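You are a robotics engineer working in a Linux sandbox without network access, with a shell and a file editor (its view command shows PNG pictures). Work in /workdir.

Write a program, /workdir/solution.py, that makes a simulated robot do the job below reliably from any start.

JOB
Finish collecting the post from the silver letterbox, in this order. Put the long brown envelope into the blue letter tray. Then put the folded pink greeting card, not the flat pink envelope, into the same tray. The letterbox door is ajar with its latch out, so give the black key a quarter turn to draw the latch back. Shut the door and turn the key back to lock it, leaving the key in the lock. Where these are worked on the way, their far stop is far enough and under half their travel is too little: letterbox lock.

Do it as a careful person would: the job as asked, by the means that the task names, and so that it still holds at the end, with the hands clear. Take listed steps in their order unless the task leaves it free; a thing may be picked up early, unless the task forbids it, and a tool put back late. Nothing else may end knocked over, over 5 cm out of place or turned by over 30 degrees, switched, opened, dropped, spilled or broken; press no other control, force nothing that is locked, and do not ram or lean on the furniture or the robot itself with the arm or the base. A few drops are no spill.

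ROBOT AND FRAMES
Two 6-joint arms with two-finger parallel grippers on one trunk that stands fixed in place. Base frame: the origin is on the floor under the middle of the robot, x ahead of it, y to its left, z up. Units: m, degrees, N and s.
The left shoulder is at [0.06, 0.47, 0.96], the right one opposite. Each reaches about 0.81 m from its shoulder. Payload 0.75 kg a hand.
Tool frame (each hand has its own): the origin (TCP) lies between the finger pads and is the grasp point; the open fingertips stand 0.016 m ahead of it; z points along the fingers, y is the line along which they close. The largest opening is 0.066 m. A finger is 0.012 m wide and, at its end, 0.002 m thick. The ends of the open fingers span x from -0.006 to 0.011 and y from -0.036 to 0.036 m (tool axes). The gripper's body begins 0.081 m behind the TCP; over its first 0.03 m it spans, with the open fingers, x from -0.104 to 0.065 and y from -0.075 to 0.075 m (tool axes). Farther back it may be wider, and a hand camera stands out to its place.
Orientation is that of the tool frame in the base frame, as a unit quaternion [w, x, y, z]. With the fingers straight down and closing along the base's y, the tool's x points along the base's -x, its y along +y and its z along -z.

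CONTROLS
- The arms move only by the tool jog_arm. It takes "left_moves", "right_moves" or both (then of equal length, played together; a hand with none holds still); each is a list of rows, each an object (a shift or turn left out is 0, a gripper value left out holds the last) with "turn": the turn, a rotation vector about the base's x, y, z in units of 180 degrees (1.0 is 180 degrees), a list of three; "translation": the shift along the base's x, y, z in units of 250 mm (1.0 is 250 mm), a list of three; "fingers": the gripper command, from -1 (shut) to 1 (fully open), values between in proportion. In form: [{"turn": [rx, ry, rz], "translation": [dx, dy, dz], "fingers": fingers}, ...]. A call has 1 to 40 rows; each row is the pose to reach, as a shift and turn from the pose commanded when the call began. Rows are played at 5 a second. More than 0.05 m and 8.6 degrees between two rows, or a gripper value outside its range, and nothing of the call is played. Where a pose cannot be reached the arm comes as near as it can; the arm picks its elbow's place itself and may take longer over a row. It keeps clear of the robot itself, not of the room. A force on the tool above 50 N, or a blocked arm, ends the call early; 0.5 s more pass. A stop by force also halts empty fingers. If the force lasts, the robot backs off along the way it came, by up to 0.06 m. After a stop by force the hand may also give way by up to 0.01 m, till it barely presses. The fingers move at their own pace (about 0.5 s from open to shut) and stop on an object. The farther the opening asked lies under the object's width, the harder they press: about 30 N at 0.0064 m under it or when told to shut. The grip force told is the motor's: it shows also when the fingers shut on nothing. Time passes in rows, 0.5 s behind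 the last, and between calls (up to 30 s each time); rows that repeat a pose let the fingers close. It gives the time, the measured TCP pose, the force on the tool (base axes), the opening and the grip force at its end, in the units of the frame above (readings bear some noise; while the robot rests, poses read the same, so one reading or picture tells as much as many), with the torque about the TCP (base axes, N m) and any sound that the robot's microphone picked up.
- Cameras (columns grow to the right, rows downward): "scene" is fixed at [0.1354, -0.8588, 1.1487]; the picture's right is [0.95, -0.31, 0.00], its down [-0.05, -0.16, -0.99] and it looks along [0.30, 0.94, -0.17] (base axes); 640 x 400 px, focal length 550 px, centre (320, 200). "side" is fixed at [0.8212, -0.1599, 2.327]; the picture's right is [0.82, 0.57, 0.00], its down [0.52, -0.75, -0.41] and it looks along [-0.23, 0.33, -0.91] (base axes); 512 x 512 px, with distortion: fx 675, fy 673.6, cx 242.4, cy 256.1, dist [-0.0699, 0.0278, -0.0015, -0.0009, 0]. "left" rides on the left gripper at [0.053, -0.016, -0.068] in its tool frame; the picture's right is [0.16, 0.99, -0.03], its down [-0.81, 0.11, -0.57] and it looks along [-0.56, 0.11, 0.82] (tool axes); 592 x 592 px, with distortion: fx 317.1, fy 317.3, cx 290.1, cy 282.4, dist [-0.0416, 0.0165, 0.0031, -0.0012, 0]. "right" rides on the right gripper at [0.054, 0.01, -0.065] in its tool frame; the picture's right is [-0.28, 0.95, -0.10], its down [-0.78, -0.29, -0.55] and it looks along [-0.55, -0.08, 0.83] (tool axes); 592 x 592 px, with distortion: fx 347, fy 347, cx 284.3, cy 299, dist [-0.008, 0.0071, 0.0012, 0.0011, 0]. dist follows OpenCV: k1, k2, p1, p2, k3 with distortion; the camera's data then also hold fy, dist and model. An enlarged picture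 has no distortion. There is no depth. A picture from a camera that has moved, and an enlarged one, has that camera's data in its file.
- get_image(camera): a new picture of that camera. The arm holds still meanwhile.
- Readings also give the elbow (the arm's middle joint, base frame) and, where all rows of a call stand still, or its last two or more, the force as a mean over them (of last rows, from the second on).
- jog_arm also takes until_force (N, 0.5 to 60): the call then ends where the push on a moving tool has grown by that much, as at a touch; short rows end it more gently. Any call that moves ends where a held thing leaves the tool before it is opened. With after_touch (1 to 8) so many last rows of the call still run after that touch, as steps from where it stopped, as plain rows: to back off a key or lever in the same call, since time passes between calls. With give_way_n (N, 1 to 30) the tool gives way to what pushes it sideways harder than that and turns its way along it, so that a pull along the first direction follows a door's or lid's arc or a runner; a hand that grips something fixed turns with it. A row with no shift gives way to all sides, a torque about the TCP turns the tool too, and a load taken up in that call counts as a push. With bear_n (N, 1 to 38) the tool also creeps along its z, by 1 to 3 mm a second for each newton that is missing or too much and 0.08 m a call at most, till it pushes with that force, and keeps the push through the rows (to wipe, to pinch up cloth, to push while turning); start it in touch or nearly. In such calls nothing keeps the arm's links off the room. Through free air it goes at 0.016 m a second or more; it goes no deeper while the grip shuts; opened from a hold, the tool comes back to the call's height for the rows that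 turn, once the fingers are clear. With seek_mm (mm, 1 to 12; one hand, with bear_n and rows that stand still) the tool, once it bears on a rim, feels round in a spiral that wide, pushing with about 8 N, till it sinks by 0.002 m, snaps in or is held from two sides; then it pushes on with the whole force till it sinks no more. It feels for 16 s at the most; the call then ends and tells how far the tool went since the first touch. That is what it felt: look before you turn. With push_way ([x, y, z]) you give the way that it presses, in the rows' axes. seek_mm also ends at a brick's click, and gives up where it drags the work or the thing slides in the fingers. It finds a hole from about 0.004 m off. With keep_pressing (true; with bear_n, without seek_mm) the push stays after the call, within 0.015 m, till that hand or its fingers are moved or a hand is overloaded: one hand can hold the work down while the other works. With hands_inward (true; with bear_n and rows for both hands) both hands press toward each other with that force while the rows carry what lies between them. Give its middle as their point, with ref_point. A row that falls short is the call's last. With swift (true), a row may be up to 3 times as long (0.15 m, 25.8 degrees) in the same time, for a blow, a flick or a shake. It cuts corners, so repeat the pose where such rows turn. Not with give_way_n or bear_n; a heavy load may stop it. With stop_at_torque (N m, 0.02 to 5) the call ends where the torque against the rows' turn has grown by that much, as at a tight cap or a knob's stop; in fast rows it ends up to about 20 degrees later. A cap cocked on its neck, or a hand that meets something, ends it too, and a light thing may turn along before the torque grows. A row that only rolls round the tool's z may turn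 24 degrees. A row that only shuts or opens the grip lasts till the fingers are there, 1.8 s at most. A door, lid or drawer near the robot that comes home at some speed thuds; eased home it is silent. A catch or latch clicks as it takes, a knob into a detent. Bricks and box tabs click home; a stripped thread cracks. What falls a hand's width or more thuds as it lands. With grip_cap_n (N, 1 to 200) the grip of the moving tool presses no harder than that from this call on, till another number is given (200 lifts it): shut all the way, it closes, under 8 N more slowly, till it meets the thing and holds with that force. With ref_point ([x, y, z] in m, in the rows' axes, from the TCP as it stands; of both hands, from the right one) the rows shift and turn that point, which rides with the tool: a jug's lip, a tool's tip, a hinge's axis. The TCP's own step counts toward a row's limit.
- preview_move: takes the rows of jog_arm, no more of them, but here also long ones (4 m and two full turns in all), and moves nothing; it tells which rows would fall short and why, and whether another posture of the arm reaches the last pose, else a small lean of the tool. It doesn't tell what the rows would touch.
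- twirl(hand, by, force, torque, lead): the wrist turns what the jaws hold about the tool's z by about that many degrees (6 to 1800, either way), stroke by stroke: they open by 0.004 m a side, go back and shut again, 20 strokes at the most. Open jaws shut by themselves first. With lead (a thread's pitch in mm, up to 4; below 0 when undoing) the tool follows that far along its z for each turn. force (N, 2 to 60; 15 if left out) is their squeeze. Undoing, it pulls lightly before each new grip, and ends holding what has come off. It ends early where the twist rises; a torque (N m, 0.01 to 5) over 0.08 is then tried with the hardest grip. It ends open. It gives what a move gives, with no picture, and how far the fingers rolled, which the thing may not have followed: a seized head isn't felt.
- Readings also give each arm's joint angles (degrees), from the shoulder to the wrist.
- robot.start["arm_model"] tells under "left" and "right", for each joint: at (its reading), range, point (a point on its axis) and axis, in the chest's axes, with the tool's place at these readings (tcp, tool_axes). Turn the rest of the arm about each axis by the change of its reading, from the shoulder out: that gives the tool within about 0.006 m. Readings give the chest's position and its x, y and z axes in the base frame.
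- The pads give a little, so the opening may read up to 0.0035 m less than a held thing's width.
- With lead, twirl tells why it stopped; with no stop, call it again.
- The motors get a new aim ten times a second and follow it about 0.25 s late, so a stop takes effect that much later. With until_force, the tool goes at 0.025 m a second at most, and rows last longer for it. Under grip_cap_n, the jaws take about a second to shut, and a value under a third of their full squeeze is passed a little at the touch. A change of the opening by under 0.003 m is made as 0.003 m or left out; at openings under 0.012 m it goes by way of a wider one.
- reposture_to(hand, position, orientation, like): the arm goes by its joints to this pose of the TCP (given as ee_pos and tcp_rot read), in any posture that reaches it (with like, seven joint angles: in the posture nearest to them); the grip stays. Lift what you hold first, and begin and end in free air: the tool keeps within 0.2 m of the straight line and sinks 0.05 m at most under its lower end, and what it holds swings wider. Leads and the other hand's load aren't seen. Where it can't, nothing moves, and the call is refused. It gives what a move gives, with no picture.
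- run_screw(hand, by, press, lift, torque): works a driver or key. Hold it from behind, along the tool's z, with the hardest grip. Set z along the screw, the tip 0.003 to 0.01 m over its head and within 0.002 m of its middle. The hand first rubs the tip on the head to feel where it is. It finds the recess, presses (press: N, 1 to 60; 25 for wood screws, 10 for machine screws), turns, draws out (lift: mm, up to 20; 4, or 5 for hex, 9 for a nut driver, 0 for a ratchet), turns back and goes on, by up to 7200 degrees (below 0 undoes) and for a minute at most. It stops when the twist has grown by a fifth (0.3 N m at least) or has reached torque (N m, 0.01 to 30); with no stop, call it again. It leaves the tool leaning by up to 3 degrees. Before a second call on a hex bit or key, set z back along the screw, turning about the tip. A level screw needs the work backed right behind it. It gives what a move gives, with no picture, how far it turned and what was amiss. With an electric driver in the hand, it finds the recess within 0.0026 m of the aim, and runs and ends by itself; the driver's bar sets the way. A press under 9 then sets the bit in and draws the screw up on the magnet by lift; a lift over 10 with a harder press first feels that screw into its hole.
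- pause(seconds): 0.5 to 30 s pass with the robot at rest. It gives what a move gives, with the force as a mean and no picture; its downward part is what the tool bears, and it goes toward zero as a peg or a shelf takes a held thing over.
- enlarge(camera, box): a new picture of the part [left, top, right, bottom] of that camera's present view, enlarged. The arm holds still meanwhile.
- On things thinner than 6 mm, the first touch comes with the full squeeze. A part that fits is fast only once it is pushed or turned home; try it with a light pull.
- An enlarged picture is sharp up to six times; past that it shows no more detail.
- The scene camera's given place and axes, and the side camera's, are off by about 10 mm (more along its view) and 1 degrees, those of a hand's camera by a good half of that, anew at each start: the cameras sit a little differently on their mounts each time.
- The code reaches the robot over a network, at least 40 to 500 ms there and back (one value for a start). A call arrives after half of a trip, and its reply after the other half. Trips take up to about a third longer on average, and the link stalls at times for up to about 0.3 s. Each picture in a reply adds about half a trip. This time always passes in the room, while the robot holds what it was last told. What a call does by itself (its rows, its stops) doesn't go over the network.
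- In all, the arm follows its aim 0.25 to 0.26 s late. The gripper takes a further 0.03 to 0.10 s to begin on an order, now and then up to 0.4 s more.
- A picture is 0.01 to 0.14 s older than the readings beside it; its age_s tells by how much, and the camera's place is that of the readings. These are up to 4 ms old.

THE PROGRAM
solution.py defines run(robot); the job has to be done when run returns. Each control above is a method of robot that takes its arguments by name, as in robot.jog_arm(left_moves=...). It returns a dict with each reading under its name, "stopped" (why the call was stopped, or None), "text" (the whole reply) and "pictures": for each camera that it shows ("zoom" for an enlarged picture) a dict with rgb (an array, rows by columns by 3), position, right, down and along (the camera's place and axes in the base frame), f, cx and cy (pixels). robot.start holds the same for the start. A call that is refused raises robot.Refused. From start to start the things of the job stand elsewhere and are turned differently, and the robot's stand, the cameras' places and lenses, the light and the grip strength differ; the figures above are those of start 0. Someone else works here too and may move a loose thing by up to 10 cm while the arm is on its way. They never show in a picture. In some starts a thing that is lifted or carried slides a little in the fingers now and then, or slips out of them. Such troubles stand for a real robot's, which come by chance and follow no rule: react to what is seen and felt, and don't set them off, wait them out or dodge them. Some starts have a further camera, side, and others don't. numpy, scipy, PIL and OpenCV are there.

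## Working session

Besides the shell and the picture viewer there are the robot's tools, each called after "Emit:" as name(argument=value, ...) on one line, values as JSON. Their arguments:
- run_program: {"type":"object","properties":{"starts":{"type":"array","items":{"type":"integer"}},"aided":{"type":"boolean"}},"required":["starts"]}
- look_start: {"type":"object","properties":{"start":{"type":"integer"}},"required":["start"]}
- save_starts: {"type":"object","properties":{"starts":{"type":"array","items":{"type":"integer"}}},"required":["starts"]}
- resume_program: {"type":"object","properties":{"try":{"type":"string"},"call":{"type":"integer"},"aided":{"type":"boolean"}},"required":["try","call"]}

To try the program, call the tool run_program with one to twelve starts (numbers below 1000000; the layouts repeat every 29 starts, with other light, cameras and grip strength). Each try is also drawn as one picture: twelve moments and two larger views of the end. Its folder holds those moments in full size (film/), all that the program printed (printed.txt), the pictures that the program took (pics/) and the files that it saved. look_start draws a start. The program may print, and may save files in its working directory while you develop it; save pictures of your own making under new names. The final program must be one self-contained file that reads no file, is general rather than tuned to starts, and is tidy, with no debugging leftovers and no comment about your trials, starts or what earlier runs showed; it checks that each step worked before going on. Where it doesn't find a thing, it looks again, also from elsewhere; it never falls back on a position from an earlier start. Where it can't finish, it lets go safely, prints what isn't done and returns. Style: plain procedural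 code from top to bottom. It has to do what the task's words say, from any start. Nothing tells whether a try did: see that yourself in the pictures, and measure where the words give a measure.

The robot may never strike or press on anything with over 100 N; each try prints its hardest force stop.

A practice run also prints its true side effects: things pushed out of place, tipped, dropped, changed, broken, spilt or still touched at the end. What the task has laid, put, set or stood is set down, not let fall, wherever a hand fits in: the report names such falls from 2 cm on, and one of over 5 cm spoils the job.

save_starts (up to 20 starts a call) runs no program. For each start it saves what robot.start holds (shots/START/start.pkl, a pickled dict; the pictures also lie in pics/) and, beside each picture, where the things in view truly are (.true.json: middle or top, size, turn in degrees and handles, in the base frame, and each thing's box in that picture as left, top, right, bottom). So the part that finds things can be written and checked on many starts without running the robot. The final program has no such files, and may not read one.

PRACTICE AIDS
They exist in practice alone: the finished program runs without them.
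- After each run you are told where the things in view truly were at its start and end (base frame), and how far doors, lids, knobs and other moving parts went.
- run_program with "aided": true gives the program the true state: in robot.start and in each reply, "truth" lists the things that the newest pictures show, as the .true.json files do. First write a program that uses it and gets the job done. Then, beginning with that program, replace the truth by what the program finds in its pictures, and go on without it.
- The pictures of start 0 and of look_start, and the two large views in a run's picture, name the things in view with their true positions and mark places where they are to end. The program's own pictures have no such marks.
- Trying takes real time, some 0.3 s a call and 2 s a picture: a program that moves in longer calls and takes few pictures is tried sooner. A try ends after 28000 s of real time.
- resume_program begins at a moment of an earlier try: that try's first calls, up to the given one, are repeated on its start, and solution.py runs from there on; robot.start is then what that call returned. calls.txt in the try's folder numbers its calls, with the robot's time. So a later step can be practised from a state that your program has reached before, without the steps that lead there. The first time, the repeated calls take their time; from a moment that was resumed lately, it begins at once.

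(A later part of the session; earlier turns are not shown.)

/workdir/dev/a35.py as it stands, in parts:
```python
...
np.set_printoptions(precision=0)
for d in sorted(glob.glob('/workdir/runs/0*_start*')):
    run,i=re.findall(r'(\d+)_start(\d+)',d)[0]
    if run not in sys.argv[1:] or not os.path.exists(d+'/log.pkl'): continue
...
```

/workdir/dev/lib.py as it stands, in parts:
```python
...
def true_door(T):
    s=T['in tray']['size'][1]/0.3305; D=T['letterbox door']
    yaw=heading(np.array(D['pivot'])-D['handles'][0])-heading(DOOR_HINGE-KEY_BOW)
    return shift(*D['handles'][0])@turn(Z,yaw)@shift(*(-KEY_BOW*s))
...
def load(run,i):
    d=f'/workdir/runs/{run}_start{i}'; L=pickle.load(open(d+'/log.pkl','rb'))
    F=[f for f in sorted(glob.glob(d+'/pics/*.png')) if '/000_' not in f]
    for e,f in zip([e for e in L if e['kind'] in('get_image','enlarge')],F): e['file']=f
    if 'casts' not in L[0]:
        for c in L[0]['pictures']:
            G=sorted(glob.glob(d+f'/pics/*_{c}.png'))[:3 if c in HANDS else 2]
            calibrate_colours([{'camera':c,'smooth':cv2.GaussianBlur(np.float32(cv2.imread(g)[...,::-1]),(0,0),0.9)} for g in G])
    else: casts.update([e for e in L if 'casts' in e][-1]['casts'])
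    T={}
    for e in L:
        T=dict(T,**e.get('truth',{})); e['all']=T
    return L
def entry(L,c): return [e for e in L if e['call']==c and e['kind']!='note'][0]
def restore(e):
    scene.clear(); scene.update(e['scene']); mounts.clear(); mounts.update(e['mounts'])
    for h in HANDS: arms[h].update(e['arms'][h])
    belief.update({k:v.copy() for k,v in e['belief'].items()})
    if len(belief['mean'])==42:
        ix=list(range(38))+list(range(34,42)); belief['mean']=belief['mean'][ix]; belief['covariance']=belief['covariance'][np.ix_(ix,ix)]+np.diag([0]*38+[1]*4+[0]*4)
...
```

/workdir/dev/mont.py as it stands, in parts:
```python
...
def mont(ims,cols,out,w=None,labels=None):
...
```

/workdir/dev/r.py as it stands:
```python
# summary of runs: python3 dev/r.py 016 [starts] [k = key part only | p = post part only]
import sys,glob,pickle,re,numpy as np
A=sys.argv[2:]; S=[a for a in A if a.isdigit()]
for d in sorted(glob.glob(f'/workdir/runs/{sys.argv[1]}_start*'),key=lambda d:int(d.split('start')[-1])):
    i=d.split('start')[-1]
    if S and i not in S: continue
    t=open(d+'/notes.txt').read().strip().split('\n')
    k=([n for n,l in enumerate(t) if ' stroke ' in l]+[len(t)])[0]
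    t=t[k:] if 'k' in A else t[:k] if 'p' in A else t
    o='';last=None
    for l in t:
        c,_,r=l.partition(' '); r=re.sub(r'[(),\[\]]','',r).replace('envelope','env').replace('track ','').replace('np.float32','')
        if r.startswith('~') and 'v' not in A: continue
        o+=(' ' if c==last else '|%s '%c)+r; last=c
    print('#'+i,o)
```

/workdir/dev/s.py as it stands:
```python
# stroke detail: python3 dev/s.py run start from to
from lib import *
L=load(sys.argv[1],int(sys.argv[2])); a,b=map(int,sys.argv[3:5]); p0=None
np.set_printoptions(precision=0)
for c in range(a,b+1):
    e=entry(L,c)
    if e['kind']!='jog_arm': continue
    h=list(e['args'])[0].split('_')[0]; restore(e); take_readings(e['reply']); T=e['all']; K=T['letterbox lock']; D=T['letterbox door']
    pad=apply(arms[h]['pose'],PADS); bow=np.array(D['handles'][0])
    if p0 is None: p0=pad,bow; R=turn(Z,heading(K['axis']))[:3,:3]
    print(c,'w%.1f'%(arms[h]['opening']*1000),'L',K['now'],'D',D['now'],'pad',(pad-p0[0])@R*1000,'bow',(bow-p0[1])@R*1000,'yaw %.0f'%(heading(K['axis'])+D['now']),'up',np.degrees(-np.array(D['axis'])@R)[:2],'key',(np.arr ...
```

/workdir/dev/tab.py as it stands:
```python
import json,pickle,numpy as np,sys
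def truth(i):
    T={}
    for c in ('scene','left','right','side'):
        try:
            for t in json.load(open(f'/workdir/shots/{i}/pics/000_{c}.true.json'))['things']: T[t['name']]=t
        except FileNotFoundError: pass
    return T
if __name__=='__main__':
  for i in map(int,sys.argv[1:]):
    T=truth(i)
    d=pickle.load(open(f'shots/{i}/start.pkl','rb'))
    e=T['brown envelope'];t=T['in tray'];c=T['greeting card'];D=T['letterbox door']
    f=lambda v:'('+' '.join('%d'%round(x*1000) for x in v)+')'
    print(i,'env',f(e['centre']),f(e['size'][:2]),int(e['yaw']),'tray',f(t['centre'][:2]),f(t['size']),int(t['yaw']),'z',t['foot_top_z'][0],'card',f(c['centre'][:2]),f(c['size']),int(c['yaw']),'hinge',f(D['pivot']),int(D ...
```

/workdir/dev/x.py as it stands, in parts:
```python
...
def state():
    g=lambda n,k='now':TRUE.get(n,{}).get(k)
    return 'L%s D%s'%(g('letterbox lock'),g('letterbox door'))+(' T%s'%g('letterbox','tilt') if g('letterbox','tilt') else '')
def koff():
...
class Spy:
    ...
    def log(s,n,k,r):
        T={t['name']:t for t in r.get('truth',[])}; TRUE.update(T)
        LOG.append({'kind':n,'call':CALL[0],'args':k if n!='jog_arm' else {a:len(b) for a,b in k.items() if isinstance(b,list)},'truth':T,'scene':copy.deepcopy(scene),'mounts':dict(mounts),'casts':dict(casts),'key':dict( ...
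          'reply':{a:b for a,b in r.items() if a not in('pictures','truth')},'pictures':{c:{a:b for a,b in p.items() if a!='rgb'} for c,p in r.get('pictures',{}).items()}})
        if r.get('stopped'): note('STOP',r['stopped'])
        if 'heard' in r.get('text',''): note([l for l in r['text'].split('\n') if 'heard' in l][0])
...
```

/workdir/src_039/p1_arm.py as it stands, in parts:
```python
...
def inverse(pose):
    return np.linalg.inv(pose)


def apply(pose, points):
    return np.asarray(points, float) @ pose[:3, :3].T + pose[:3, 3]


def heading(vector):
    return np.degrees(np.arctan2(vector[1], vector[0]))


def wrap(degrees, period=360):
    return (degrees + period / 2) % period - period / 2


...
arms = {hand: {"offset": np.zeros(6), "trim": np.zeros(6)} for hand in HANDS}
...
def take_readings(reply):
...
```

```bash
cd /workdir; python3 dev/r.py 041 296 302 k; grep END runs/041*/notes.txt | cut -c1-40,100-
```

```text
#296 |46 stroke right 6 6 6 0 145 0.8 ajar 25.0|48 door 0.95 5 -6 -6 0 0 0 chi2 BOX 26.0 3.8 L0.0 D25.0 stroke right 6 6 6 0 145 0.8 ajar 26.0|51 door 0.89 1 2 -5 1 -1 0 chi2 KEY -3 0 0 17 L0.0 D25.0|55 held 0.0045|57 t21 w4.9 L0.0 D11.7|58 t45 w6.0 L14.2 D11.3|59 t69 w8.0 L14.3 D10.6 T1|60 STOP stopped in row 5 right hand: the held thing left the tool; the commanded pose is now the measured one ASTRAY  39.  48. 128. 100. -98. -15.  39.  48. 126. 102. -98.  -4. |64 door 0.94 6 16 -1 0 0 2 chi0 KEY 24 0 0 19 L14.4 D6.7 stroke right 0 0 6 0 145 0.3 ajar 12.4|66 door 0.95 -1 -3 -5 0 0 0 chi1 BOX 7.5 10.6 L14.4 D6.7 KEY 24 0 0 14 L14.4 D6.7 stroke right 0 0 6 0 145 0.3 ajar 7.5|67 ASTRAY  30. -43.  74. 147. -78. -63.  46.  29. 132. 106. -92. -82. 'oint 4 at its end 1 is at the shoulder; short by 0.008 m and 2.0 degrees'|71 door 0.72 0 2 -2 2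 -3 -1 chi2 KEY 12 0 0 12 L14.4 D6.7|75 held 0.0043|77 t36 w4.8 L14.4 D6.2|78 t60 w4.9 L36.6 D6.2|79 t84 w5.0 L60.7 D6.1|80 t107 w5.2 L84.0 D6.2|81 t112 w5.5 L86.2 D5.9|82 t117 w5.7 L90.0 D5.6|83 t122 w6.4 L90.0 D5.3|88 door 0.93 3 -1 0 0 0 0 chi0 KEY 93 0 0 14 L90.0 D7.0 stroke right 0 0 0 0 -55 0.6 ajar 5.7|90 door 0.95 0 -3 -4 0 0 0 chi1 BOX 7.5 9.6 L90.0 D7.0 KEY 93 0 0 9 L90.0 D7.0 stroke right 0 0 6 0 -55 0.6 ajar 7.5|93 door 0.92 1 2 0 0 0 0 chi0 KEY 93 0 0 15 L90.0 D7.0|97 held 0.0043|98 heard: thud|99 t69 w4.5 L90.0 D0.0|100 t45 w5.0 L71.1 D0.0|101 t21 w5.3 L48.9 D-0.0|102 t-3 w6.9 L33.4 D0.0 T1|103 t-26 w9.5 L22.7 D-0.0 T1|104 t-37 w11.1 L15.7 D0.2 T3|105 t-43 w13.3 L15.1 D-0.0 T1|107 lg w4.3 -2-1 t14|108 lg w6.7 -2-1 t15|109 lg w9.9 -2-1 t15|114 door 0.39 9 38 4 11 7 0 door 0.39 9 38 4 11 7 0 door 0.44 -18 60 2 13 -1 -8 door 0.5 -46 51 -6 14 -6 -28 stroke right 0 0 6 0 -55.0 0.1 ajar 0.0|117 door 0.33 -1 -42 66 6 12 9 door 0.37 -50 -31 102 -24 0 -37 door 0.0 -29 3 0 0 0 -12 door 0.25 -3 17 -10 2 -14 -20|119 door 0.0 0 0 0 0 0 0 door 0.28 121 68 -10 2 7 41 door 0.23 -2 16 -8 -2 0 -22 door 0.33 5 19 -19 3 -1 -22|120 END the letterbox isn't seen to be shut and locked with its key in L15.0 D-0.0 T90 02 t90
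#302 |72 stroke left -6 -6 6 -6 145 1.2 ajar 25.0|74 door 0.95 2 0 -6 1 0 0 chi2 BOX 26.0 5.1 L0.0 D25.0 stroke left -6 -6 6 -6 145 1.3 ajar 26.0|77 door 0.95 3 1 -5 1 0 1 chi2 KEY -3 0 0 17 L0.0 D25.0|80 held 0.0042|82 t21 w4.3 L1.5 D11.9|83 t45 w4.3 L23.5 D11.8|84 t69 w4.2 L48.5 D12.3|85 t93 w4.5 L72.4 D12.5|86 t105 w4.6 L83.3 D12.1|87 t110 w4.6 L88.3 D12.1|88 t115 w4.6 L90.0 D12.1|93 door 0.9 1 0 -3 1 -1 -1 chi1 KEY 90 0 0 15 L90.0 D11.8 stroke right 0 -10 6 0 -35 2.4 ajar 11.4|97 door 0.95 -1 2 -3 1 0 -2 chi2 BOX 12.0 6.0 L90.0 D11.8 KEY 90 0 0 11 L90.0 D11.8 stroke right 6 -4 6 6 -55 2.7 ajar 12.0|100 door 0.0 0 0 0 0 0 0 door 0.0 1 1 11 3 4 2 door 0.35 -15 1 7 1 16 -28 door 0.0 -54 12 0 0 0 -24 stroke right 6 -4 6 6 -55 2.7 ajar 12.0|103 door 0.96 1 1 -1 1 0 1 chi2 BOX 12.0 6.9 L90.0 D11.8 KEY 90 0 0 11 L90.0 D11.8 stroke right 6 -4 6 6 -55 2.8 ajar 12.0|106 door 0.57 -2 -1 7 0 0 -2 door 0.0 1 0 10 3 4 3 door 0.0 -28 3 0 0 0 -12 door 0.0 -54 12 0 0 0 -24 stroke right 6 -4 6 6 -55 2.8 ajar 12.0|109 door 0.95 1 0 -1 1 -1 1 chi1 BOX 12.0 5.8 L90.0 D11.8 KEY 90 0 0 11 L90.0 D11.8 stroke right 6 -4 6 6 -55 2.7 ajar 12.0|113 door 0.57 5 3 12 2 -3 -1 door 0.59 6 2 9 4 -4 3 door 0.0 -28 3 0 0 0 -12 door 0.0 -54 12 0 0 0 -24 stroke right 6 -4 6 6 -55 2.7 ajar 12.0|116 door 0.96 1 2 1 1 -1 1 chi2 BOX 12.5 6.5 L90.0 D11.8 KEY 90 0 0 11 L90.0 D11.8 stroke right 6 -4 6 6 -55 2.8 ajar 12.5|119 door 0.6 4 1 8 4 -3 3 door 0.6 4 1 8 4 -3 3 door 0.29 71 7 11 24 -3 37 door 0.51 -42 -7 -1 4 -15 -17 stroke right 6 -4 6 6 -55 2.8 ajar 12.5|121 door 0.95 2 2 0 1 -1 1 chi1 BOX 12.5 6.2 L90.0 D11.8 KEY 90 0 0 11 L90.0 D11.8 stroke right 6 -4 6 6 -55 2.8 ajar 12.5|124 door 0.45 -11 -7 4 7 5 -5 door 0.0 -2 -1 11 4 3 -2 door 0.0 -28 3 0 0 0 -12 door 0.43 -45 17 12 -9 -14 -64 stroke right 6 -4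 6 6 -55 2.8 ajar 12.5|127 door 0.96 -2 -1 -2 1 -1 1 chi1 BOX 12.0 6.6 L90.0 D11.8 KEY 90 0 0 11 L90.0 D11.8 stroke right 6 -4 6 6 -55 2.7 ajar 12.0|131 door 0.56 -3 0 8 0 0 -3 door 0.0 0 1 11 2 5 4 door 0.0 -28 3 0 0 0 -12 door 0.0 -54 12 0 0 0 -24 stroke right 6 -4 6 6 -55 2.7 ajar 12.0|134 door 0.96 0 1 0 1 -1 1 chi1 BOX 12.0 7.0 L90.0 D11.8 KEY 90 0 0 11 L90.0 D11.8 stroke right 6 -4 6 6 -55 2.7 ajar 12.0|137 door 0.56 -3 0 8 0 0 -3 door 0.0 0 1 11 2 4 3 door 0.0 -28 3 0 0 0 -12 door 0.0 -86 -5 -1 -10 0 -52 stroke right 6 -4 6 6 -55 2.7 ajar 12.0|140 door 0.96 0 0 -1 1 -1 1 chi1 BOX 12.0 6.5 L90.0 D11.8 KEY 90 0 0 11 L90.0 D11.8 stroke right 6 -4 6 6 -55 2.7 ajar 12.0|144 door 0.0 0 0 0 0 0 0 door 0.0 0 1 13 4 4 -4 door 0.26 27 24 50 10 -5 4 door 0.32 -23 15 40 -16 26 -32|146 END the letterbox isn't seen to be shut and locked with its key in L90.0 D11.8 -20 t91
runs/041_start290/notes.txt:106 END None
runs/041_start291/notes.txt:153 END None
runs/041_start292/notes.txt:115 END None
runs/041_start294/notes.txt:285 END None
runs/041_start295/notes.txt:257 END None
runs/041_start296/notes.txt:120 END the L15.0 D-0.0 T90 0,2 t90
runs/041_start297/notes.txt:124 END None
runs/041_start298/notes.txt:150 END None
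runs/041_start299/notes.txt:124 END None
runs/041_start302/notes.txt:146 END the L90.0 D11.8 -2,0 t91
```

```bash
cd /workdir && python3 dev/s.py 041 296 55 63; python3 dev/s.py 041 296 96 113; python3 dev/r.py 041 294 k | sed 's/door 0[^|]*chi[0-9]* //g; s/stroke/s/g' | cut -c1-3800
```

```text
55 w4.5 L -0.0 D 24.3 pad [0. 0. 0.] bow [0. 0. 0.] yaw -51 up [-1. -0.] key [-2.  0.  1.] kyaw -0 hyaw 5 2
56 w4.3 L -0.0 D 12.1 pad [33.  1.  1.] bow [31.  1.  1.] yaw -51 up [0. 0.] key [-2.  0.  0.] kyaw 1 hyaw 6 3
57 w4.9 L 0.0 D 11.7 pad [33.  0. -0.] bow [32.  0.  1.] yaw -51 up [0. 0.] key [-3. -1.  0.] kyaw 2 hyaw 7 18
58 w6.0 L 14.2 D 11.3 pad [34.  1. -2.] bow [33.  2.  1.] yaw -51 up [0. 0.] key [-2.  0.  0.] kyaw 1 hyaw 6 34
59 w8.0 L 14.3 D 10.6 pad [34.  2. -5.] bow [34.  6.  3.] yaw -52 up [1. 0.] key [-2.  0.  0.] kyaw 1 hyaw 3 31
60 w0.0 L 14.4 D 6.9 pad [33.  3. -5.] bow [35. 16.  1.] yaw -54 up [0. 0.] key [-3. -1.  0.] kyaw 1 hyaw -0 15
62 w0.0 L 14.4 D 6.7 pad [ -6.  -4. -10.] bow [35. 16.  1.] yaw -54 up [0. 0.] key [-3. -1.  0.] kyaw 2 hyaw -1 15
63 w65.9 L 14.4 D 6.7 pad [ -7.  -3. -10.] bow [35. 16.  1.] yaw -54 up [0. 0.] key [-3. -1.  0.] kyaw 2 hyaw -0 15
96 w35.0 L 90.0 D 7.0 pad [0. 0. 0.] bow [0. 0. 0.] yaw -55 up [0. 0.] key [-2.  1.  0.] kyaw -1 hyaw -1 91
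97 w4.3 L 90.0 D 7.0 pad [-0. -0. -0.] bow [0. 0. 0.] yaw -55 up [0. 0.] key [-2.  0.  0.] kyaw -0 hyaw -1 94
98 w4.3 L 90.0 D -0.0 pad [23. -1. -0.] bow [22. -1.  0.] yaw -54 up [0. 0.] key [-3. -0.  0.] kyaw 1 hyaw -0 94
99 w4.5 L 90.0 D 0.0 pad [24. -1.  0.] bow [23. -1.  0.] yaw -51 up [0. 0.] key [-3. -0.  0.] kyaw 0 hyaw -1 73
100 w5.0 L 71.1 D 0.0 pad [24. -2.  2.] bow [24. -2.  0.] yaw -49 up [0. 0.] key [-3. -0.  0.] kyaw -0 hyaw -3 51
101 w5.3 L 48.9 D -0.0 pad [24. -5.  2.] bow [24. -6.  0.] yaw -41 up [0. 0.] key [-3.  0.  0.] kyaw -2 hyaw -11 28
102 w6.9 L 33.4 D 0.0 pad [24. -3.  3.] bow [24. -5.  1.] yaw -29 up [1. 0.] key [-2. -0.  0.] kyaw -3 hyaw -25 13
103 w9.5 L 22.7 D -0.0 pad [25. -2.  4.] bow [28. -3.  3.] yaw -12 up [1. 1.] key [-2.  1.  1.] kyaw -3 hyaw -45 4
104 w11.1 L 15.7 D 0.2 pad [25. -1.  7.] bow [28. -1.  5.] yaw -11 up [2. 2.] key [-2.  1.  0.] kyaw -3 hyaw -46 6
105 w13.3 L 15.1 D -0.0 pad [24. -4.  5.] bow [27. -2.  3.] yaw -11 up [1. 2.] key [-2.  1.  1.] kyaw -3 hyaw -47 5
106 w4.3 L 15.0 D 0.2 pad [24. -5.  1.] bow [27.  0.  1.] yaw -10 up [-1.  0.] key [-2.  1. -1.] kyaw -1 hyaw -43 13
107 w4.3 L 15.0 D -0.0 pad [24. -5. -1.] bow [27.  0.  0.] yaw -10 up [0. 0.] key [-2.  1. -1.] kyaw -1 hyaw -43 14
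108 w6.7 L 15.0 D -0.0 pad [25. -5. -2.] bow [27.  0.  0.] yaw -10 up [0. 0.] key [-2. -0. -1.] kyaw 1 hyaw -43 15
109 w9.9 L 15.0 D -0.0 pad [25. -4. -3.] bow [28.  1.  0.] yaw -10 up [0. 0.] key [-2. -0. -1.] kyaw 2 hyaw -43 15
110 w8.4 L 15.0 D 0.0 pad [25. -4.  1.] bow [28.  1.  0.] yaw -10 up [0. 0.] key [-2. -0.  0.] kyaw 2 hyaw -43 15
111 w25.3 L 15.0 D 0.0 pad [25. -4.  1.] bow [28.  1.  0.] yaw -10 up [0. 0.] key [-2. -0.  0.] kyaw 2 hyaw -43 15
112 w25.3 L 15.0 D 0.0 pad [-14. -10.   6.] bow [28.  1.  0.] yaw -10 up [0. 0.] key [-2. -0.  0.] kyaw 2 hyaw -43 15
113 w65.4 L 15.0 D 0.0 pad [-14. -10.   6.] bow [28.  1.  0.] yaw -10 up [0. 0.] key [-2. -0.  0.] kyaw 2 hyaw -43 15
#294 |47 s left 0 0 0 0 145 0.5 ajar 25.0|49 BOX 25.0 6.8 L0.0 D25.0 s left 0 0 0 0 145 0.5 ajar 25.0|52 KEY 0 0 0 17 L0.0 D25.0|59 held 0.0047|61 t24 w5.2 L0.4 D11.8|62 t48 w10.4 L1.8 D10.2 T2|63 t56 w10.1 L10.3 D9.4 T1|64 t66 w10.7 L10.3 D6.2 T5|65 t73 w11.4 L10.4 D6.2 T6|66 t78 w11.7 L10.4 D6.2 T6|67 t83 w12.2 L10.4 D6.2 T6|68 t88 w12.7 L10.5 D6.2 T6|69 t93 w11.2 L10.5 D6.2 T6|70 t98 w10.7 L10.5 D6.2 T6|71 STOP stopped in row 3 left hand: the held thing left the tool; the commanded pose is now the measured one ASTRAY -57.  65.  65. -57. -58.  56. -56.  65.  65. -60. -57.  54. |75 KEY 15 0 0 20 L10.5 D25.5 s left 0 0 0 0 145 0.0 ajar 12.0|78 BOX 26.0 5.5 L10.5 D25.5 KEY 15 0 0 15 L10.5 D25.5 s left 0 0 0 0 145 0.7 ajar 26.0|81 KEY 9 0 0 16 L10.5 D25.5|84 held 0.0044|86 t33 w5.2 L10.5 D10.8 T1|87 t57 w10.4 L11.3 D9.1 T3|88 t65 w11.2 L16.8 D10.2|89 t70 w10.7 L24.2 D9.4|90 t78 w10.4 L32.1 D9.1|91 t86 w10.1 L40.8 D8.9|92 t95 w9.9 L50.7 D9.2|93 t105 w9.9 L61.1 D8.5|94 t115 w9.9 L70.7 D8.5|95 t125 w10.1 L80.4 D7.8|96 t132 w10.4 L86.4 D7.3|97 t137 w10.7 L90.0 D7.3|98 t142 w11.7 L90.0 D7.3|103 KEY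 90 0 0 16 L90.0 D6.8 s right 0 0 0 0 -55 0.8 ajar 11.7|107 BOX 6.5 23.7 L90.0 D6.8 KEY 90 0 0 12 L90.0 D6.8 s right 0 0 0 0 -55 0.9 ajar 6.5|110 KEY 96 0 0 15 L90.0 D6.8|114 held 0.0044|115 heard: thud|116 t72 w4.7 L90.0 D0.0|117 t48 w9.1 L89.7 D0.1|118 t35 w9.9 L78.5 D0.0|119 t24 w9.6 L68.0 D-0.0|120 t13 w9.6 L56.3 D0.2|121 t2 w10.4 L48.0 D0.0|122 t-6 w10.4 L40.0 D0.0|123 t-15 w10.4 L31.8 D0.0|124 t-23 w10.1 L24.3 D0.0|125 t-32 w10.9 L20.0 D0.0|126 t-38 w10.1 L20.0 D0.2|127 t-43 w9.9 L19.9 D0.2 T1|128 t-48 w9.6 L19.9 D0.2 T1|129 t-53 w9.6 L19.9 D0.2 T2|130 STOP stopped in row 4 right hand: the held thing left the tool; the commanded pose is now the measured one ASTRAY   56.   67.   61. -117.   59.    1.   56.   65.   60. -117.   59.   47. |132 lg w0.0 -20 t23|133 lg w6.0 -20 t23|134 lg w8.1 -20 t23|139 KEY 21 0 0 15 L19.9 D-0.0 s right 6 6 6 0 -55 0.2 ajar 0.0|141 BOX 0.0 28.9 L19.9 D-0.0 KEY 21 0 0 16 L19.9 D-0.0 s right 6 6 6 0 -55 0.2 ajar 0.0|144 KEY 24 0 0 16 L19.9 D-0.0|154 held 0.0044|156 t0 w5.5 L20.9 D0.2|157 t-20 w9.6 L20.8 D-0.0|158 t-31 w10.4 L20.7 D-0.0|159 t-39 w9.6 L20.7 D-0.0|160 t-44 w9.1 L20.7 D-0.0|161 STOP stopped in row 2 right hand: the held thing left the tool; the commanded pose is now the measured one ASTRAY   53.   60.   70. -116.   52.   -3.   54.   60.   69. -116.   51.   -1. |165 KEY 21 0 0 17 L20.6 D0.2 s right 6 6 6 0 -55 0.3 ajar -1.0|167 BOX 0.5 38.8 L20.6 D0.2 KEY 21 0 0 14 L20.6 D0.2 s right 6 6 6 0 -55 0.3 ajar 0.5|170 KEY 21 0 0 16 L20.6 D0.2|173 held 0.0044|175 t-3 w5.7 L20.9 D0.1|176 t-21 w9.6 L20.8 D0.0|177 t-32 w10.9 L20.7 D-0.0|178 t-38 w10.1 L20.6 D-0.0|179 t-43 w9.4 L20.6 D-0.0|180 STOP stopped in row 2 right hand: the held thing left the tool; the commanded pose is now the measured one ASTRAY   53.   62.   64. -114.   51.   -5.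   54.   62.   64. -115.   50.   -2. |184 KEY 21 0 0 18 L20.6 D0.2 s right 6 6 6 0 -55 0.6 ajar -0.4|186 BOX 0.5 29.3 L20.6 D0.2 KEY 21 0 0 14 L20.6 D0.2 s right 6 6 6 0 -55 0.6 ajar 0.5|189 KEY 21 0 0 16 L20.6 D0.2|194 held 0.0047|196 t-3 w5.5 L21.6 D0.2 T1|197 t-20 w9.4 L21.5 D0.0|198 t-32 w10.7 L21.4 D-0.0|199 t-39 w9.9 L21.4 D-0.0|200 t-44 w9.4 L21.4 D-0.0|201 STOP stopped in row 2 right hand: the held thing left the tool; the commanded pose is now the measured one ASTRAY   53.   65.   58. -112.   50.   -9.   54.   65.   58. -111.   50.   -7. |205 KEY 21 0 0 18 L21.3 D0.2 s right 12 12 6 0 -55 0.8 ajar -0.4|207 BOX 0.5 30.2 L21.3 D0.2 KEY 21 0 0 14 L21.3 D0.2 s right 12 12 6 0 -55 0.8 ajar 0.5|210 KEY 21 0 0 16 L21.3 D0.2|220 held 0.0047|222 t-3 w5.7 L21.8 D0.2|223 t-21 w10.1 L21.7 D0.0|224 t-30 w11.7 L21.6 D-0.0|225 t-35 w10.9 L21.6 D-0.0|226 t-41 w9.4 L21.6 D-0.0|227 ST
```

```bash
cd /workdir && cat > dev/pic.py <<'E'
# montage of pictures: run:start:call ...
from lib import *
ims=[]
for a in sys.argv[1:]:
    r,s,c=a.split(':'); ims.append(cv2.imread(entry(load(r,int(s)),int(c))['file']))
mont('/workdir/tmp/m.png',min(3,len(ims)),400,ims)
E
cat dev/mont.py; python3 dev/pic.py 041:302:100 041:302:119 041:296:71
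```

```text
import cv2,sys,numpy as np
def mont(ims,cols,out,w=None,labels=None):
    t=[]
    for i,im in enumerate(ims):
        if isinstance(im,str): im=cv2.imread(im)
        if w: im=cv2.resize(im,(w,int(im.shape[0]*w/im.shape[1])),interpolation=cv2.INTER_AREA if w<im.shape[1] else cv2.INTER_CUBIC)
        im=im.copy()
        if labels is not None: cv2.putText(im,str(labels[i]),(4,18),0,0.6,(0,255,255),2)
        t.append(im)
    H=max(a.shape[0] for a in t);W=max(a.shape[1] for a in t)
    rows=(len(t)+cols-1)//cols
    o=np.zeros((rows*H,cols*W,3),np.uint8)
    for i,a in enumerate(t): o[i//cols*H:i//cols*H+a.shape[0],i%cols*W:i%cols*W+a.shape[1]]=a
    cv2.imwrite(out,o)
if __name__=='__main__':
    mont(sys.argv[4:],int(sys.argv[2]),sys.argv[1],int(sys.argv[3]),[s.split('/')[-1][:-4] for s in sys.argv[4:]])Traceback (most recent call last):
  File "/workdir/dev/pic.py", line 6, in <module>
    mont('/workdir/tmp/m.png',min(3,len(ims)),400,ims)
    ~~~~^^^^^^^^^^^^^^^^^^^^^^^^^^^^^^^^^^^^^^^^^^^^^^
  File "/workdir/dev/mont.py", line 6, in mont
    if w: im=cv2.resize(im,(w,int(im.shape[0]*w/im.shape[1])),interpolation=cv2.INTER_AREA if w<im.shape[1] else cv2.INTER_CUBIC)
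                                  ^^^^^^^^
AttributeError: 'NoneType' object has no attribute 'shape'
```

```bash
cd /workdir && sed -i "s#^mont.*#mont(ims,min(3,len(ims)),'/workdir/tmp/m.png',420)#" dev/pic.py; sed -n '97,120p' runs/041_start296/calls.txt | awk '{printf "%s:%s ", $1,$2}'; ls runs/041_start296/film; python3 dev/pic.py 041:302:100 041:302:119 041:296:71 041:296:90 041:296:93 041:296:114
```

```text
97:217.5 98:219.5 99:222.2 100:224.8 101:227.5 102:230.1 103:232.8 104:234.6 105:236.1 106:240.7 107:241.8 108:243.1 109:244.5 110:246.6 111:247.8 112:249.9 113:251.1 114:251.3 115:260.8 116:264.9 117:265.0 118:267.8 119:267.9 120:271.8 00_0s.png
01_14s.png
02_25s.png
03_50s.png
04_68s.png
05_93s.png
06_110s.png
07_131s.png
08_164s.png
09_203s.png
10_227s.png
11_272s.png
```

View /workdir/tmp/m.png

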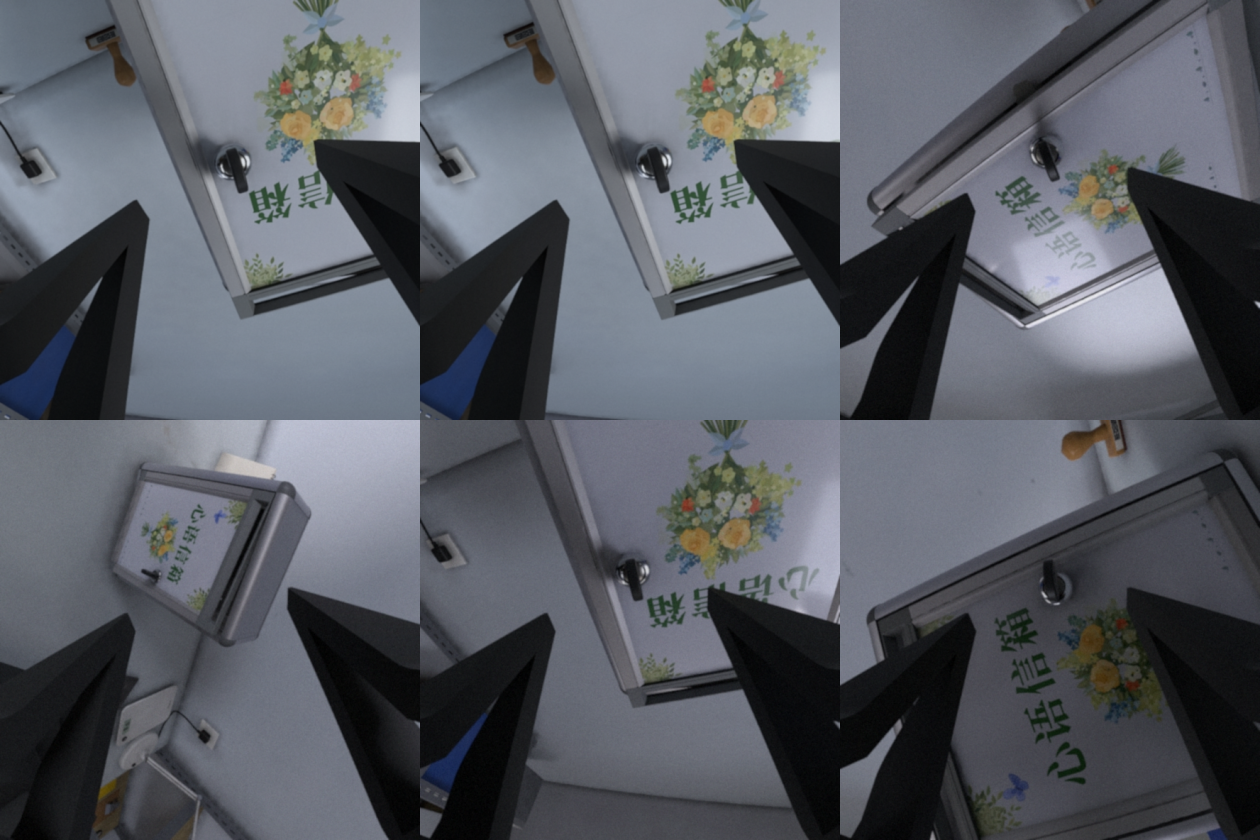

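```bash
cd /workdir && python3 - <<'E'
import cv2,sys
sys.path.insert(0,'dev'); from mont import mont
ims=[cv2.imread('runs/041_start296/film/'+f) for f in ('09_203s.png','10_227s.png','11_272s.png')]; print(ims[0].shape)
mont(ims,3,'tmp/m.png',520)
E
```

```text
(400, 640, 3)
```

View /workdir/tmp/m.png

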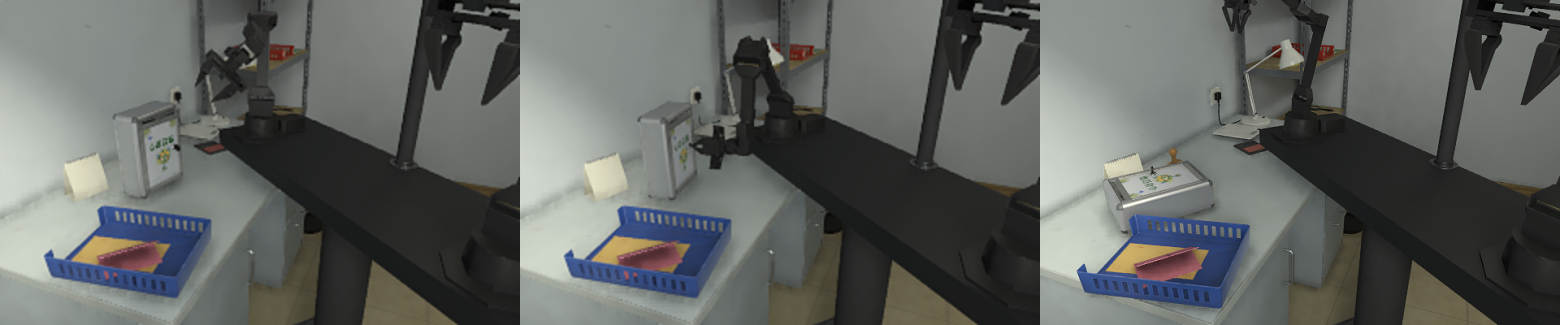

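```bash
cd /workdir
cat > dev/a36.py <<'E'
# per stroke: lean, box yaw change, slide of bow along tool x
from lib import *
import os,re
for d in sorted(glob.glob('/workdir/runs/0*_start*')):
    run,i=re.findall(r'(\d+)_start(\d+)',d)[0]
    if not(run in sys.argv[1:] or run+':'+i in sys.argv[1:]) or not os.path.exists(d+'/log.pkl'): continue
    L=load(run,int(i)); N=[e for e in L if e['kind']=='note']; out=[]
    def st(c):
        e=entry(L,c); h=list(e['args'])[0].split('_')[0]; restore(e); take_readings(e['reply']); T=e['all']; D=T['letterbox door']; K=T['letterbox lock']
        return apply(inverse(arms[h]['pose']),D['handles'][0])*1000,heading(K['axis'])+D['now'],arms[h]['opening']*1000,K['now'],h
    S=[]
    for n in N:
        t=n['text']
        if t.startswith('stroke'): lean=re.sub(r'[(),]','',t).split()[2:6]
        if t.startswith('held'): S.append([lean,n['call'],[st(n['call'])],''])
        if re.match(r't-?\d+ w',t) and S: S[-1][2].append(st(n['call']))
        if 'left the tool' in t and S: S[-1][3]='SLIP'
    for lean,c,R,slip in S:
        p=np.array([r[0] for r in R])
        if 's' in sys.argv and not slip and abs(R[-1][1]-R[0][1])<4: continue
        print(run,i,c,R[0][4][0],'/'.join(lean),'L%.0f>%.0f'%(R[0][3],R[-1][3]),'yaw%+.0f'%wrap(R[-1][1]-R[0][1]),'x0 %.0f'%p[0,0],' '.join('%.0f:%+.0f'%(r[2],r[0][0]-p[0,0]) for r in R[1:]),slip)
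E
python3 dev/a36.py 041 029 037
```

```text
029 119 71 l 0/0/6/0 L0>90 yaw+0 x0 2 5:-1 7:-1 7:+1 7:+0 7:-1 7:-1 8:-1 9:+0 
029 119 97 l 0/0/0/6 L90>24 yaw+11 x0 3 5:+1 7:+2 8:+3 8:+5 9:+8 8:+12 SLIP
029 119 119 l 0/0/0/0 L24>-0 yaw+1 x0 1 5:-0 7:+1 7:+1 7:+1 8:+1 
029 127 68 l 6/6/6/0 L0>90 yaw-1 x0 8 5:-0 5:-2 5:-3 5:-5 5:-6 5:-7 5:-8 
029 127 92 l -6/-6/6/6 L90>-0 yaw+13 x0 0 5:+3 5:+4 5:+5 5:+6 5:+6 5:+6 6:+6 6:+6 
029 144 81 r 12/12/0/0 L0>90 yaw+1 x0 -6 5:-1 5:-1 5:+1 5:+3 5:+4 6:+6 6:+6 7:+7 
029 144 105 r 0/0/0/0 L90>-0 yaw+0 x0 -4 5:-3 5:-4 5:-5 5:-4 5:-4 5:-3 6:-3 
029 205 73 l 6/6/6/0 L0>90 yaw+0 x0 2 4:+1 4:+1 4:+1 4:+1 4:+0 4:-0 5:-1 5:-1 
029 205 97 l -6/-16/6/0 L90>-0 yaw+9 x0 3 4:-1 4:-1 4:-1 4:-2 5:-2 5:-2 6:-2 
029 205 130 l 6/6/0/0 L0>-0 yaw+5 x0 4 4:-2 4:-2 5:-2 5:-2 
029 205 151 l 6/6/0/0 L0>-0 yaw+3 x0 3 4:-1 4:-1 5:-2 5:-1 
029 206 73 l 0/0/6/0 L0>90 yaw-1 x0 3 5:+1 5:+0 5:+0 5:-1 5:-1 5:-1 5:-0 6:+0 
029 206 99 l -6/-6/6/6 L89>-0 yaw+2 x0 2 5:+1 5:+1 5:+2 5:+1 5:+2 5:+2 6:+1 
037 119 71 l 0/0/6/0 L-0>90 yaw+0 x0 2 5:-0 7:+0 7:+1 7:-0 7:-1 7:-1 8:-1 9:-1 SLIP
037 119 97 l 0/0/0/0 L90>5 yaw+6 x0 1 5:+0 7:+0 7:+2 7:+4 8:+7 8:+8 8:+10 8:+13 SLIP
037 122 67 r 6/6/6/0 L0>90 yaw-0 x0 1 5:+0 5:+1 4:+2 4:+1 4:+1 5:+1 5:+0 6:-0 SLIP
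037 122 93 r 0/0/0/0 L90>-0 yaw+2 x0 2 4:-1 4:-1 4:-2 4:-2 4:-2 5:-3 5:-2 6:-1 SLIP
037 122 128 r -6/-6/6/0 L0>-0 yaw+3 x0 0 5:-0 5:-0 5:+0 6:+0 
037 122 151 r -6/-6/6/0 L0>-0 yaw+1 x0 -2 5:+2 5:+2 5:+2 6:+2 SLIP
037 126 63 l 6/6/0/0 L0>90 yaw-1 x0 1 4:-1 4:-1 4:-2 4:-2 4:-2 4:-2 4:-1 5:-1 SLIP
037 126 92 l 0/0/6/0 L90>-0 yaw+2 x0 0 4:-1 4:-0 4:-0 4:+1 4:-0 5:+1 5:+2 6:+1 SLIP
037 205 70 l 6/6/6/0 L0>90 yaw-1 x0 2 4:+1 4:+1 4:+1 4:+1 4:+1 4:+0 5:-0 5:-1 
037 205 96 l -12/-12/6/0 L90>-0 yaw+2 x0 3 4:-0 4:-0 4:-0 4:-1 5:-1 5:-1 5:-1 6:-1 SLIP
041 290 61 l 0/0/0/0 L-0>90 yaw-1 x0 0 4:+1 4:+2 4:+2 4:+2 4:+2 4:+2 5:+2 6:+2 
041 290 84 l -6/-6/6/0 L90>-0 yaw+2 x0 3 4:+0 4:+0 5:-1 5:-2 5:-2 5:-2 5:-2 6:-1 
041 291 84 r 6/6/0/0 L0>90 yaw+0 x0 12 5:+2 5:-0 5:-5 5:-10 5:-11 5:-12 5:-13 6:-14 
041 291 109 r 0/0/0/0 L90>-0 yaw+1 x0 2 5:+4 5:+9 5:+13 5:+14 5:+13 5:+13 5:+13 6:+12 
041 291 136 r 0/0/0/0 L0>-0 yaw+2 x0 13 4:-1 5:-1 5:-0 6:-1 
041 292 70 l 6/6/6/0 L0>90 yaw-0 x0 1 4:+1 4:+1 4:+0 4:-1 4:-0 4:-0 5:-2 6:-1 
041 292 93 l -12/-12/6/0 L90>-0 yaw+1 x0 2 4:+0 4:+1 4:+0 4:-0 5:+1 5:+1 5:-0 6:+1 
041 294 59 l 0/0/0/0 L0>10 yaw+5 x0 4 5:-1 10:+3 10:+5 11:+7 11:+7 12:+8 12:+8 13:+9 11:+8 11:+8 SLIP
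041 294 84 l 0/0/0/0 L10>90 yaw-2 x0 2 5:+0 10:+2 11:+2 11:+2 10:+2 10:+2 10:+1 10:+1 10:+1 10:+0 10:+0 11:+0 12:+1 
041 294 114 r 0/0/0/0 L90>20 yaw+3 x0 1 5:+1 9:+2 10:+3 10:+4 10:+4 10:+6 10:+6 10:+6 10:+9 11:+11 10:+14 10:+15 10:+15 10:+15 SLIP
041 294 154 r 6/6/6/0 L21>21 yaw+0 x0 1 6:+0 10:+0 10:-3 10:-6 9:-7 SLIP
041 294 173 r 6/6/6/0 L21>21 yaw+0 x0 2 6:+0 10:+1 11:-4 10:-7 9:-9 SLIP
041 294 194 r 6/6/6/0 L22>21 yaw+1 x0 2 6:+0 9:+0 11:-4 10:-7 9:-8 SLIP
041 294 220 r 12/12/6/0 L22>22 yaw+0 x0 1 6:+0 10:-0 12:-2 11:-4 9:-7 SLIP
041 294 241 r 12/12/6/0 L22>12 yaw+0 x0 2 6:+0 10:+0 12:+0 12:+1 13:-1 
041 294 264 r 12/12/6/0 L13>13 yaw-1 x0 -1 6:+1 8:+1 11:+1 12:-2 10:-5 9:-7 
041 295 76 l -6/-6/0/-6 L0>90 yaw-11 x0 3 5:+2 8:+3 7:+2 7:-1 7:-4 7:-5 7:-5 8:-6 
041 295 191 l -20/-20/6/0 L90>30 yaw+20 x0 -1 5:+2 6:+4 6:+4 7:+4 8:+4 
041 295 218 r 6/6/6/0 L29>22 yaw+22 x0 7 6:+1 9:+3 10:-4 SLIP
041 295 239 r 0/0/6/0 L22>-0 yaw+0 x0 9 6:+1 8:+4 7:+2 7:+1 8:-0 
041 296 55 r 6/6/6/0 L-0>14 yaw-1 x0 -1 5:-1 6:-1 8:-4 SLIP
041 296 75 r 0/0/6/0 L14>90 yaw+1 x0 -2 5:+1 5:+3 5:+4 5:+3 6:+3 6:+3 6:+3 
041 296 97 r 0/0/6/0 L90>15 yaw+44 x0 3 4:-1 5:-0 5:-0 7:-0 10:-2 11:-3 13:-4 
041 297 56 l -6/-6/6/-6 L0>90 yaw-3 x0 3 4:+1 4:+1 4:+1 4:-1 4:-1 4:-1 4:-2 5:-2 
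041 297 79 l -12/-12/6/-6 L90>-0 yaw+1 x0 3 4:+1 4:+2 4:+2 4:+2 4:+2 
041 297 107 r 20/20/6/0 L1>-0 yaw+1 x0 10 4:-2 4:-2 5:-2 
041 298 78 l -6/-6/6/-6 L-0>90 yaw-6 x0 8 4:-1 4:-3 4:-6 4:-9 4:-11 4:-11 4:-12 5:-12 
041 298 105 r 0/0/6/6 L90>-0 yaw+5 x0 1 4:-0 4:+0 4:+1 5:+1 5:+1 5:+1 5:+2 
041 298 134 r 6/6/6/0 L0>-0 yaw+2 x0 3 4:-2 4:-2 5:-2 5:-3 
041 299 76 l -12/-12/0/-6 L0>90 yaw-5 x0 -2 4:-1 4:-1 4:-0 4:+1 4:+2 4:+3 4:+2 5:+2 6:+3 
041 299 103 r 0/-10/6/0 L90>-0 yaw+7 x0 0 4:-3 4:-5 4:-6 4:-7 4:-7 5:-7 5:-6 6:-6 
041 302 80 l -6/-6/6/-6 L-0>90 yaw-1 x0 -0 4:+2 4:+2 4:+1 4:+0 5:-0 5:-0 5:-1 
```

```bash
cd /workdir && python3 dev/s.py 041 294 114 129 | sed 's/key \[[^]]*\]//; s/\. / /g; s/\.\]/]/g; s/  */ /g'; python3 dev/s.py 041 294 154 160 | sed 's/key \[[^]]*\]//; s/\. / /g; s/\.\]/]/g; s/  */ /g';  python3 dev/s.py 041 294 241 247 | sed 's/key \[[^]]*\]//; s/\. / /g; s/\.\]/]/g; s/  */ /g'; python3 dev/s.py 041 294 59 66 | sed 's/key \[[^]]*\]//; s/\. / /g; s/\.\]/]/g; s/  */ /g'; python3 dev/s.py 037 119 97 106| sed 's/key \[[^]]*\]//; s/\. / /g; s/\.\]/]/g; s/  */ /g'
```

```text
114 w4.4 L 90.0 D 6.8 pad [0 0 0] bow [0 0 0] yaw 4 up [0 0] kyaw -0 hyaw 1 97
115 w4.4 L 90.0 D -0.0 pad [19 -1 -0] bow [19 -1 0] yaw 5 up [0 0] kyaw 0 hyaw 1 97
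116 w4.7 L 90.0 D 0.0 pad [20 -1 -0] bow [20 -1 0] yaw 5 up [0 0] kyaw -0 hyaw 1 75
117 w9.1 L 89.7 D 0.1 pad [20 -3 -0] bow [20 -3 0] yaw 6 up [0 0] kyaw 0 hyaw -0 69
118 w9.9 L 78.5 D 0.0 pad [20 -3 0] bow [20 -2 0] yaw 5 up [0 0] kyaw -0 hyaw 1 58
119 w9.6 L 68.0 D -0.0 pad [21 -4 0] bow [21 -3 0] yaw 5 up [0 0] kyaw -0 hyaw 1 47
120 w9.6 L 56.3 D 0.2 pad [20 -5 1] bow [21 -4 0] yaw 5 up [0 0] kyaw -1 hyaw 1 35
121 w10.4 L 48.0 D 0.0 pad [21 -5 1] bow [23 -6 0] yaw 6 up [0 0] kyaw -1 hyaw -0 27
122 w10.4 L 40.0 D 0.0 pad [21 -5 1] bow [23 -6 0] yaw 6 up [0 0] kyaw -1 hyaw -0 19
123 w10.4 L 31.8 D 0.0 pad [21 -4 1] bow [23 -5 0] yaw 6 up [0 0] kyaw -1 hyaw 0 11
124 w10.1 L 24.3 D 0.0 pad [20 -4 2] bow [23 -8 1] yaw 6 up [0 0] kyaw -1 hyaw -1 3
125 w10.9 L 20.0 D 0.0 pad [20 -4 -0] bow [ 25 -10 0] yaw 7 up [0 0] kyaw -1 hyaw -1 2
126 w10.1 L 20.0 D 0.2 pad [19 -3 -1] bow [ 24 -12 1] yaw 8 up [1 0] kyaw -1 hyaw -2 4
127 w9.9 L 19.9 D 0.2 pad [18 -2 -1] bow [ 24 -13 2] yaw 8 up [1 0] kyaw -1 hyaw -2 4
128 w9.6 L 19.9 D 0.2 pad [19 -3 -1] bow [ 24 -14 2] yaw 8 up [1 0] kyaw -2 hyaw -2 5
129 w9.6 L 19.9 D 0.2 pad [19 -2 0] bow [ 24 -13 4] yaw 7 up [2 0] kyaw -2 hyaw -1 6
154 w4.4 L 20.9 D -0.0 pad [0 0 0] bow [0 0 0] yaw 9 up [0 0] kyaw 1 hyaw 7 26
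155 w4.4 L 20.9 D -0.0 pad [ 2 0 -0] bow [1 1 0] yaw 9 up [0 0] kyaw 2 hyaw 7 26
156 w5.5 L 20.9 D 0.2 pad [1 1 1] bow [1 1 0] yaw 9 up [0 0] kyaw 0 hyaw 6 5
157 w9.6 L 20.8 D -0.0 pad [1 1 1] bow [0 1 0] yaw 9 up [0 0] kyaw -2 hyaw 4 2
158 w10.4 L 20.7 D -0.0 pad [ 3 -2 3] bow [3 2 0] yaw 9 up [0 0] kyaw -2 hyaw 2 3
159 w9.6 L 20.7 D -0.0 pad [ 4 -3 4] bow [5 3 0] yaw 9 up [0 0] kyaw -2 hyaw 0 5
160 w9.1 L 20.7 D -0.0 pad [ 5 -3 5] bow [6 4 0] yaw 9 up [0 0] kyaw -1 hyaw -0 6
241 w4.7 L 22.1 D -0.0 pad [0 0 0] bow [0 0 0] yaw 8 up [0 0] kyaw 1 hyaw 12 22
242 w4.4 L 22.1 D -0.0 pad [3 0 0] bow [2 1 0] yaw 9 up [0 0] kyaw 1 hyaw 12 22
243 w5.7 L 22.1 D 0.2 pad [3 1 1] bow [ 2 -0 0] yaw 9 up [0 0] kyaw -2 hyaw 11 4
244 w10.1 L 22.0 D 0.0 pad [3 0 1] bow [ 1 -1 0] yaw 9 up [0 0] kyaw -3 hyaw 9 2
245 w12.0 L 19.4 D -0.0 pad [3 0 0] bow [ 2 -1 0] yaw 9 up [0 0] kyaw -3 hyaw 7 1
246 w12.5 L 16.2 D 0.0 pad [ 3 -0 1] bow [ 1 -2 0] yaw 9 up [0 0] kyaw -3 hyaw 6 5
247 w13.0 L 12.1 D 0.0 pad [3 0 1] bow [ 1 -0 0] yaw 8 up [0 0] kyaw -2 hyaw 5 7
59 w4.7 L 0.4 D 24.9 pad [0 0 0] bow [0 0 0] yaw 1 up [0 0] kyaw -1 hyaw -0 2
60 w4.4 L 0.4 D 12.3 pad [32 1 0] bow [32 -0 0] yaw 1 up [0 0] kyaw -0 hyaw 0 0
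61 w5.2 L 0.4 D 11.8 pad [32 1 1] bow [33 0 0] yaw 1 up [0 0] kyaw 0 hyaw -0 19
62 w10.4 L 1.8 D 10.2 pad [32 1 1] bow [32 -4 -1] yaw 3 up [-2 -1] kyaw -1 hyaw -3 23
63 w10.1 L 10.3 D 9.4 pad [32 1 3] bow [33 -5 -1] yaw 5 up [-1 -0] kyaw -1 hyaw -7 31
64 w10.7 L 10.3 D 6.2 pad [31 -1 2] bow [32 -9 -3] yaw 6 up [-5 -3] kyaw 0 hyaw -11 29
65 w11.4 L 10.4 D 6.2 pad [31 -2 3] bow [31 -9 -3] yaw 6 up [-5 -3] kyaw 1 hyaw -11 29
66 w11.7 L 10.4 D 6.2 pad [31 -2 4] bow [31 -9 -3] yaw 6 up [-5 -3] kyaw 1 hyaw -11 28
97 w4.6 L 90.0 D 5.2 pad [0 0 0] bow [0 0 0] yaw 49 up [0 0] kyaw 0 hyaw 0 90
98 w4.6 L 90.0 D -0.0 pad [17 -2 -0] bow [17 -2 0] yaw 50 up [0 0] kyaw 1 hyaw 0 90
99 w5.2 L 90.0 D -0.0 pad [18 -1 2] bow [18 -2 1] yaw 51 up [0 0] kyaw 0 hyaw 0 71
100 w7.1 L 75.8 D 0.0 pad [18 -4 0] bow [18 -5 0] yaw 52 up [0 0] kyaw 0 hyaw -1 56
101 w7.0 L 50.9 D 0.0 pad [17 -3 2] bow [18 -5 0] yaw 52 up [0 0] kyaw -0 hyaw -1 31
102 w7.1 L 28.1 D 0.1 pad [19 -3 2] bow [20 -7 1] yaw 54 up [0 0] kyaw -1 hyaw -3 7
103 w7.6 L 10.2 D 0.2 pad [18 -3 3] bow [ 19 -10 4] yaw 55 up [-0 1] kyaw -0 hyaw -3 12
104 w7.7 L 5.7 D 0.2 pad [18 -3 4] bow [ 19 -10 5] yaw 55 up [-0 2] kyaw -1 hyaw -4 16
105 w8.0 L 5.2 D 0.2 pad [18 -1 4] bow [ 21 -10 6] yaw 56 up [-0 2] kyaw -1 hyaw -5 15
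106 w7.7 L 5.1 D 0.2 pad [18 -1 4] bow [ 21 -12 8] yaw 55 up [2 2] kyaw -0 hyaw -4 13
```

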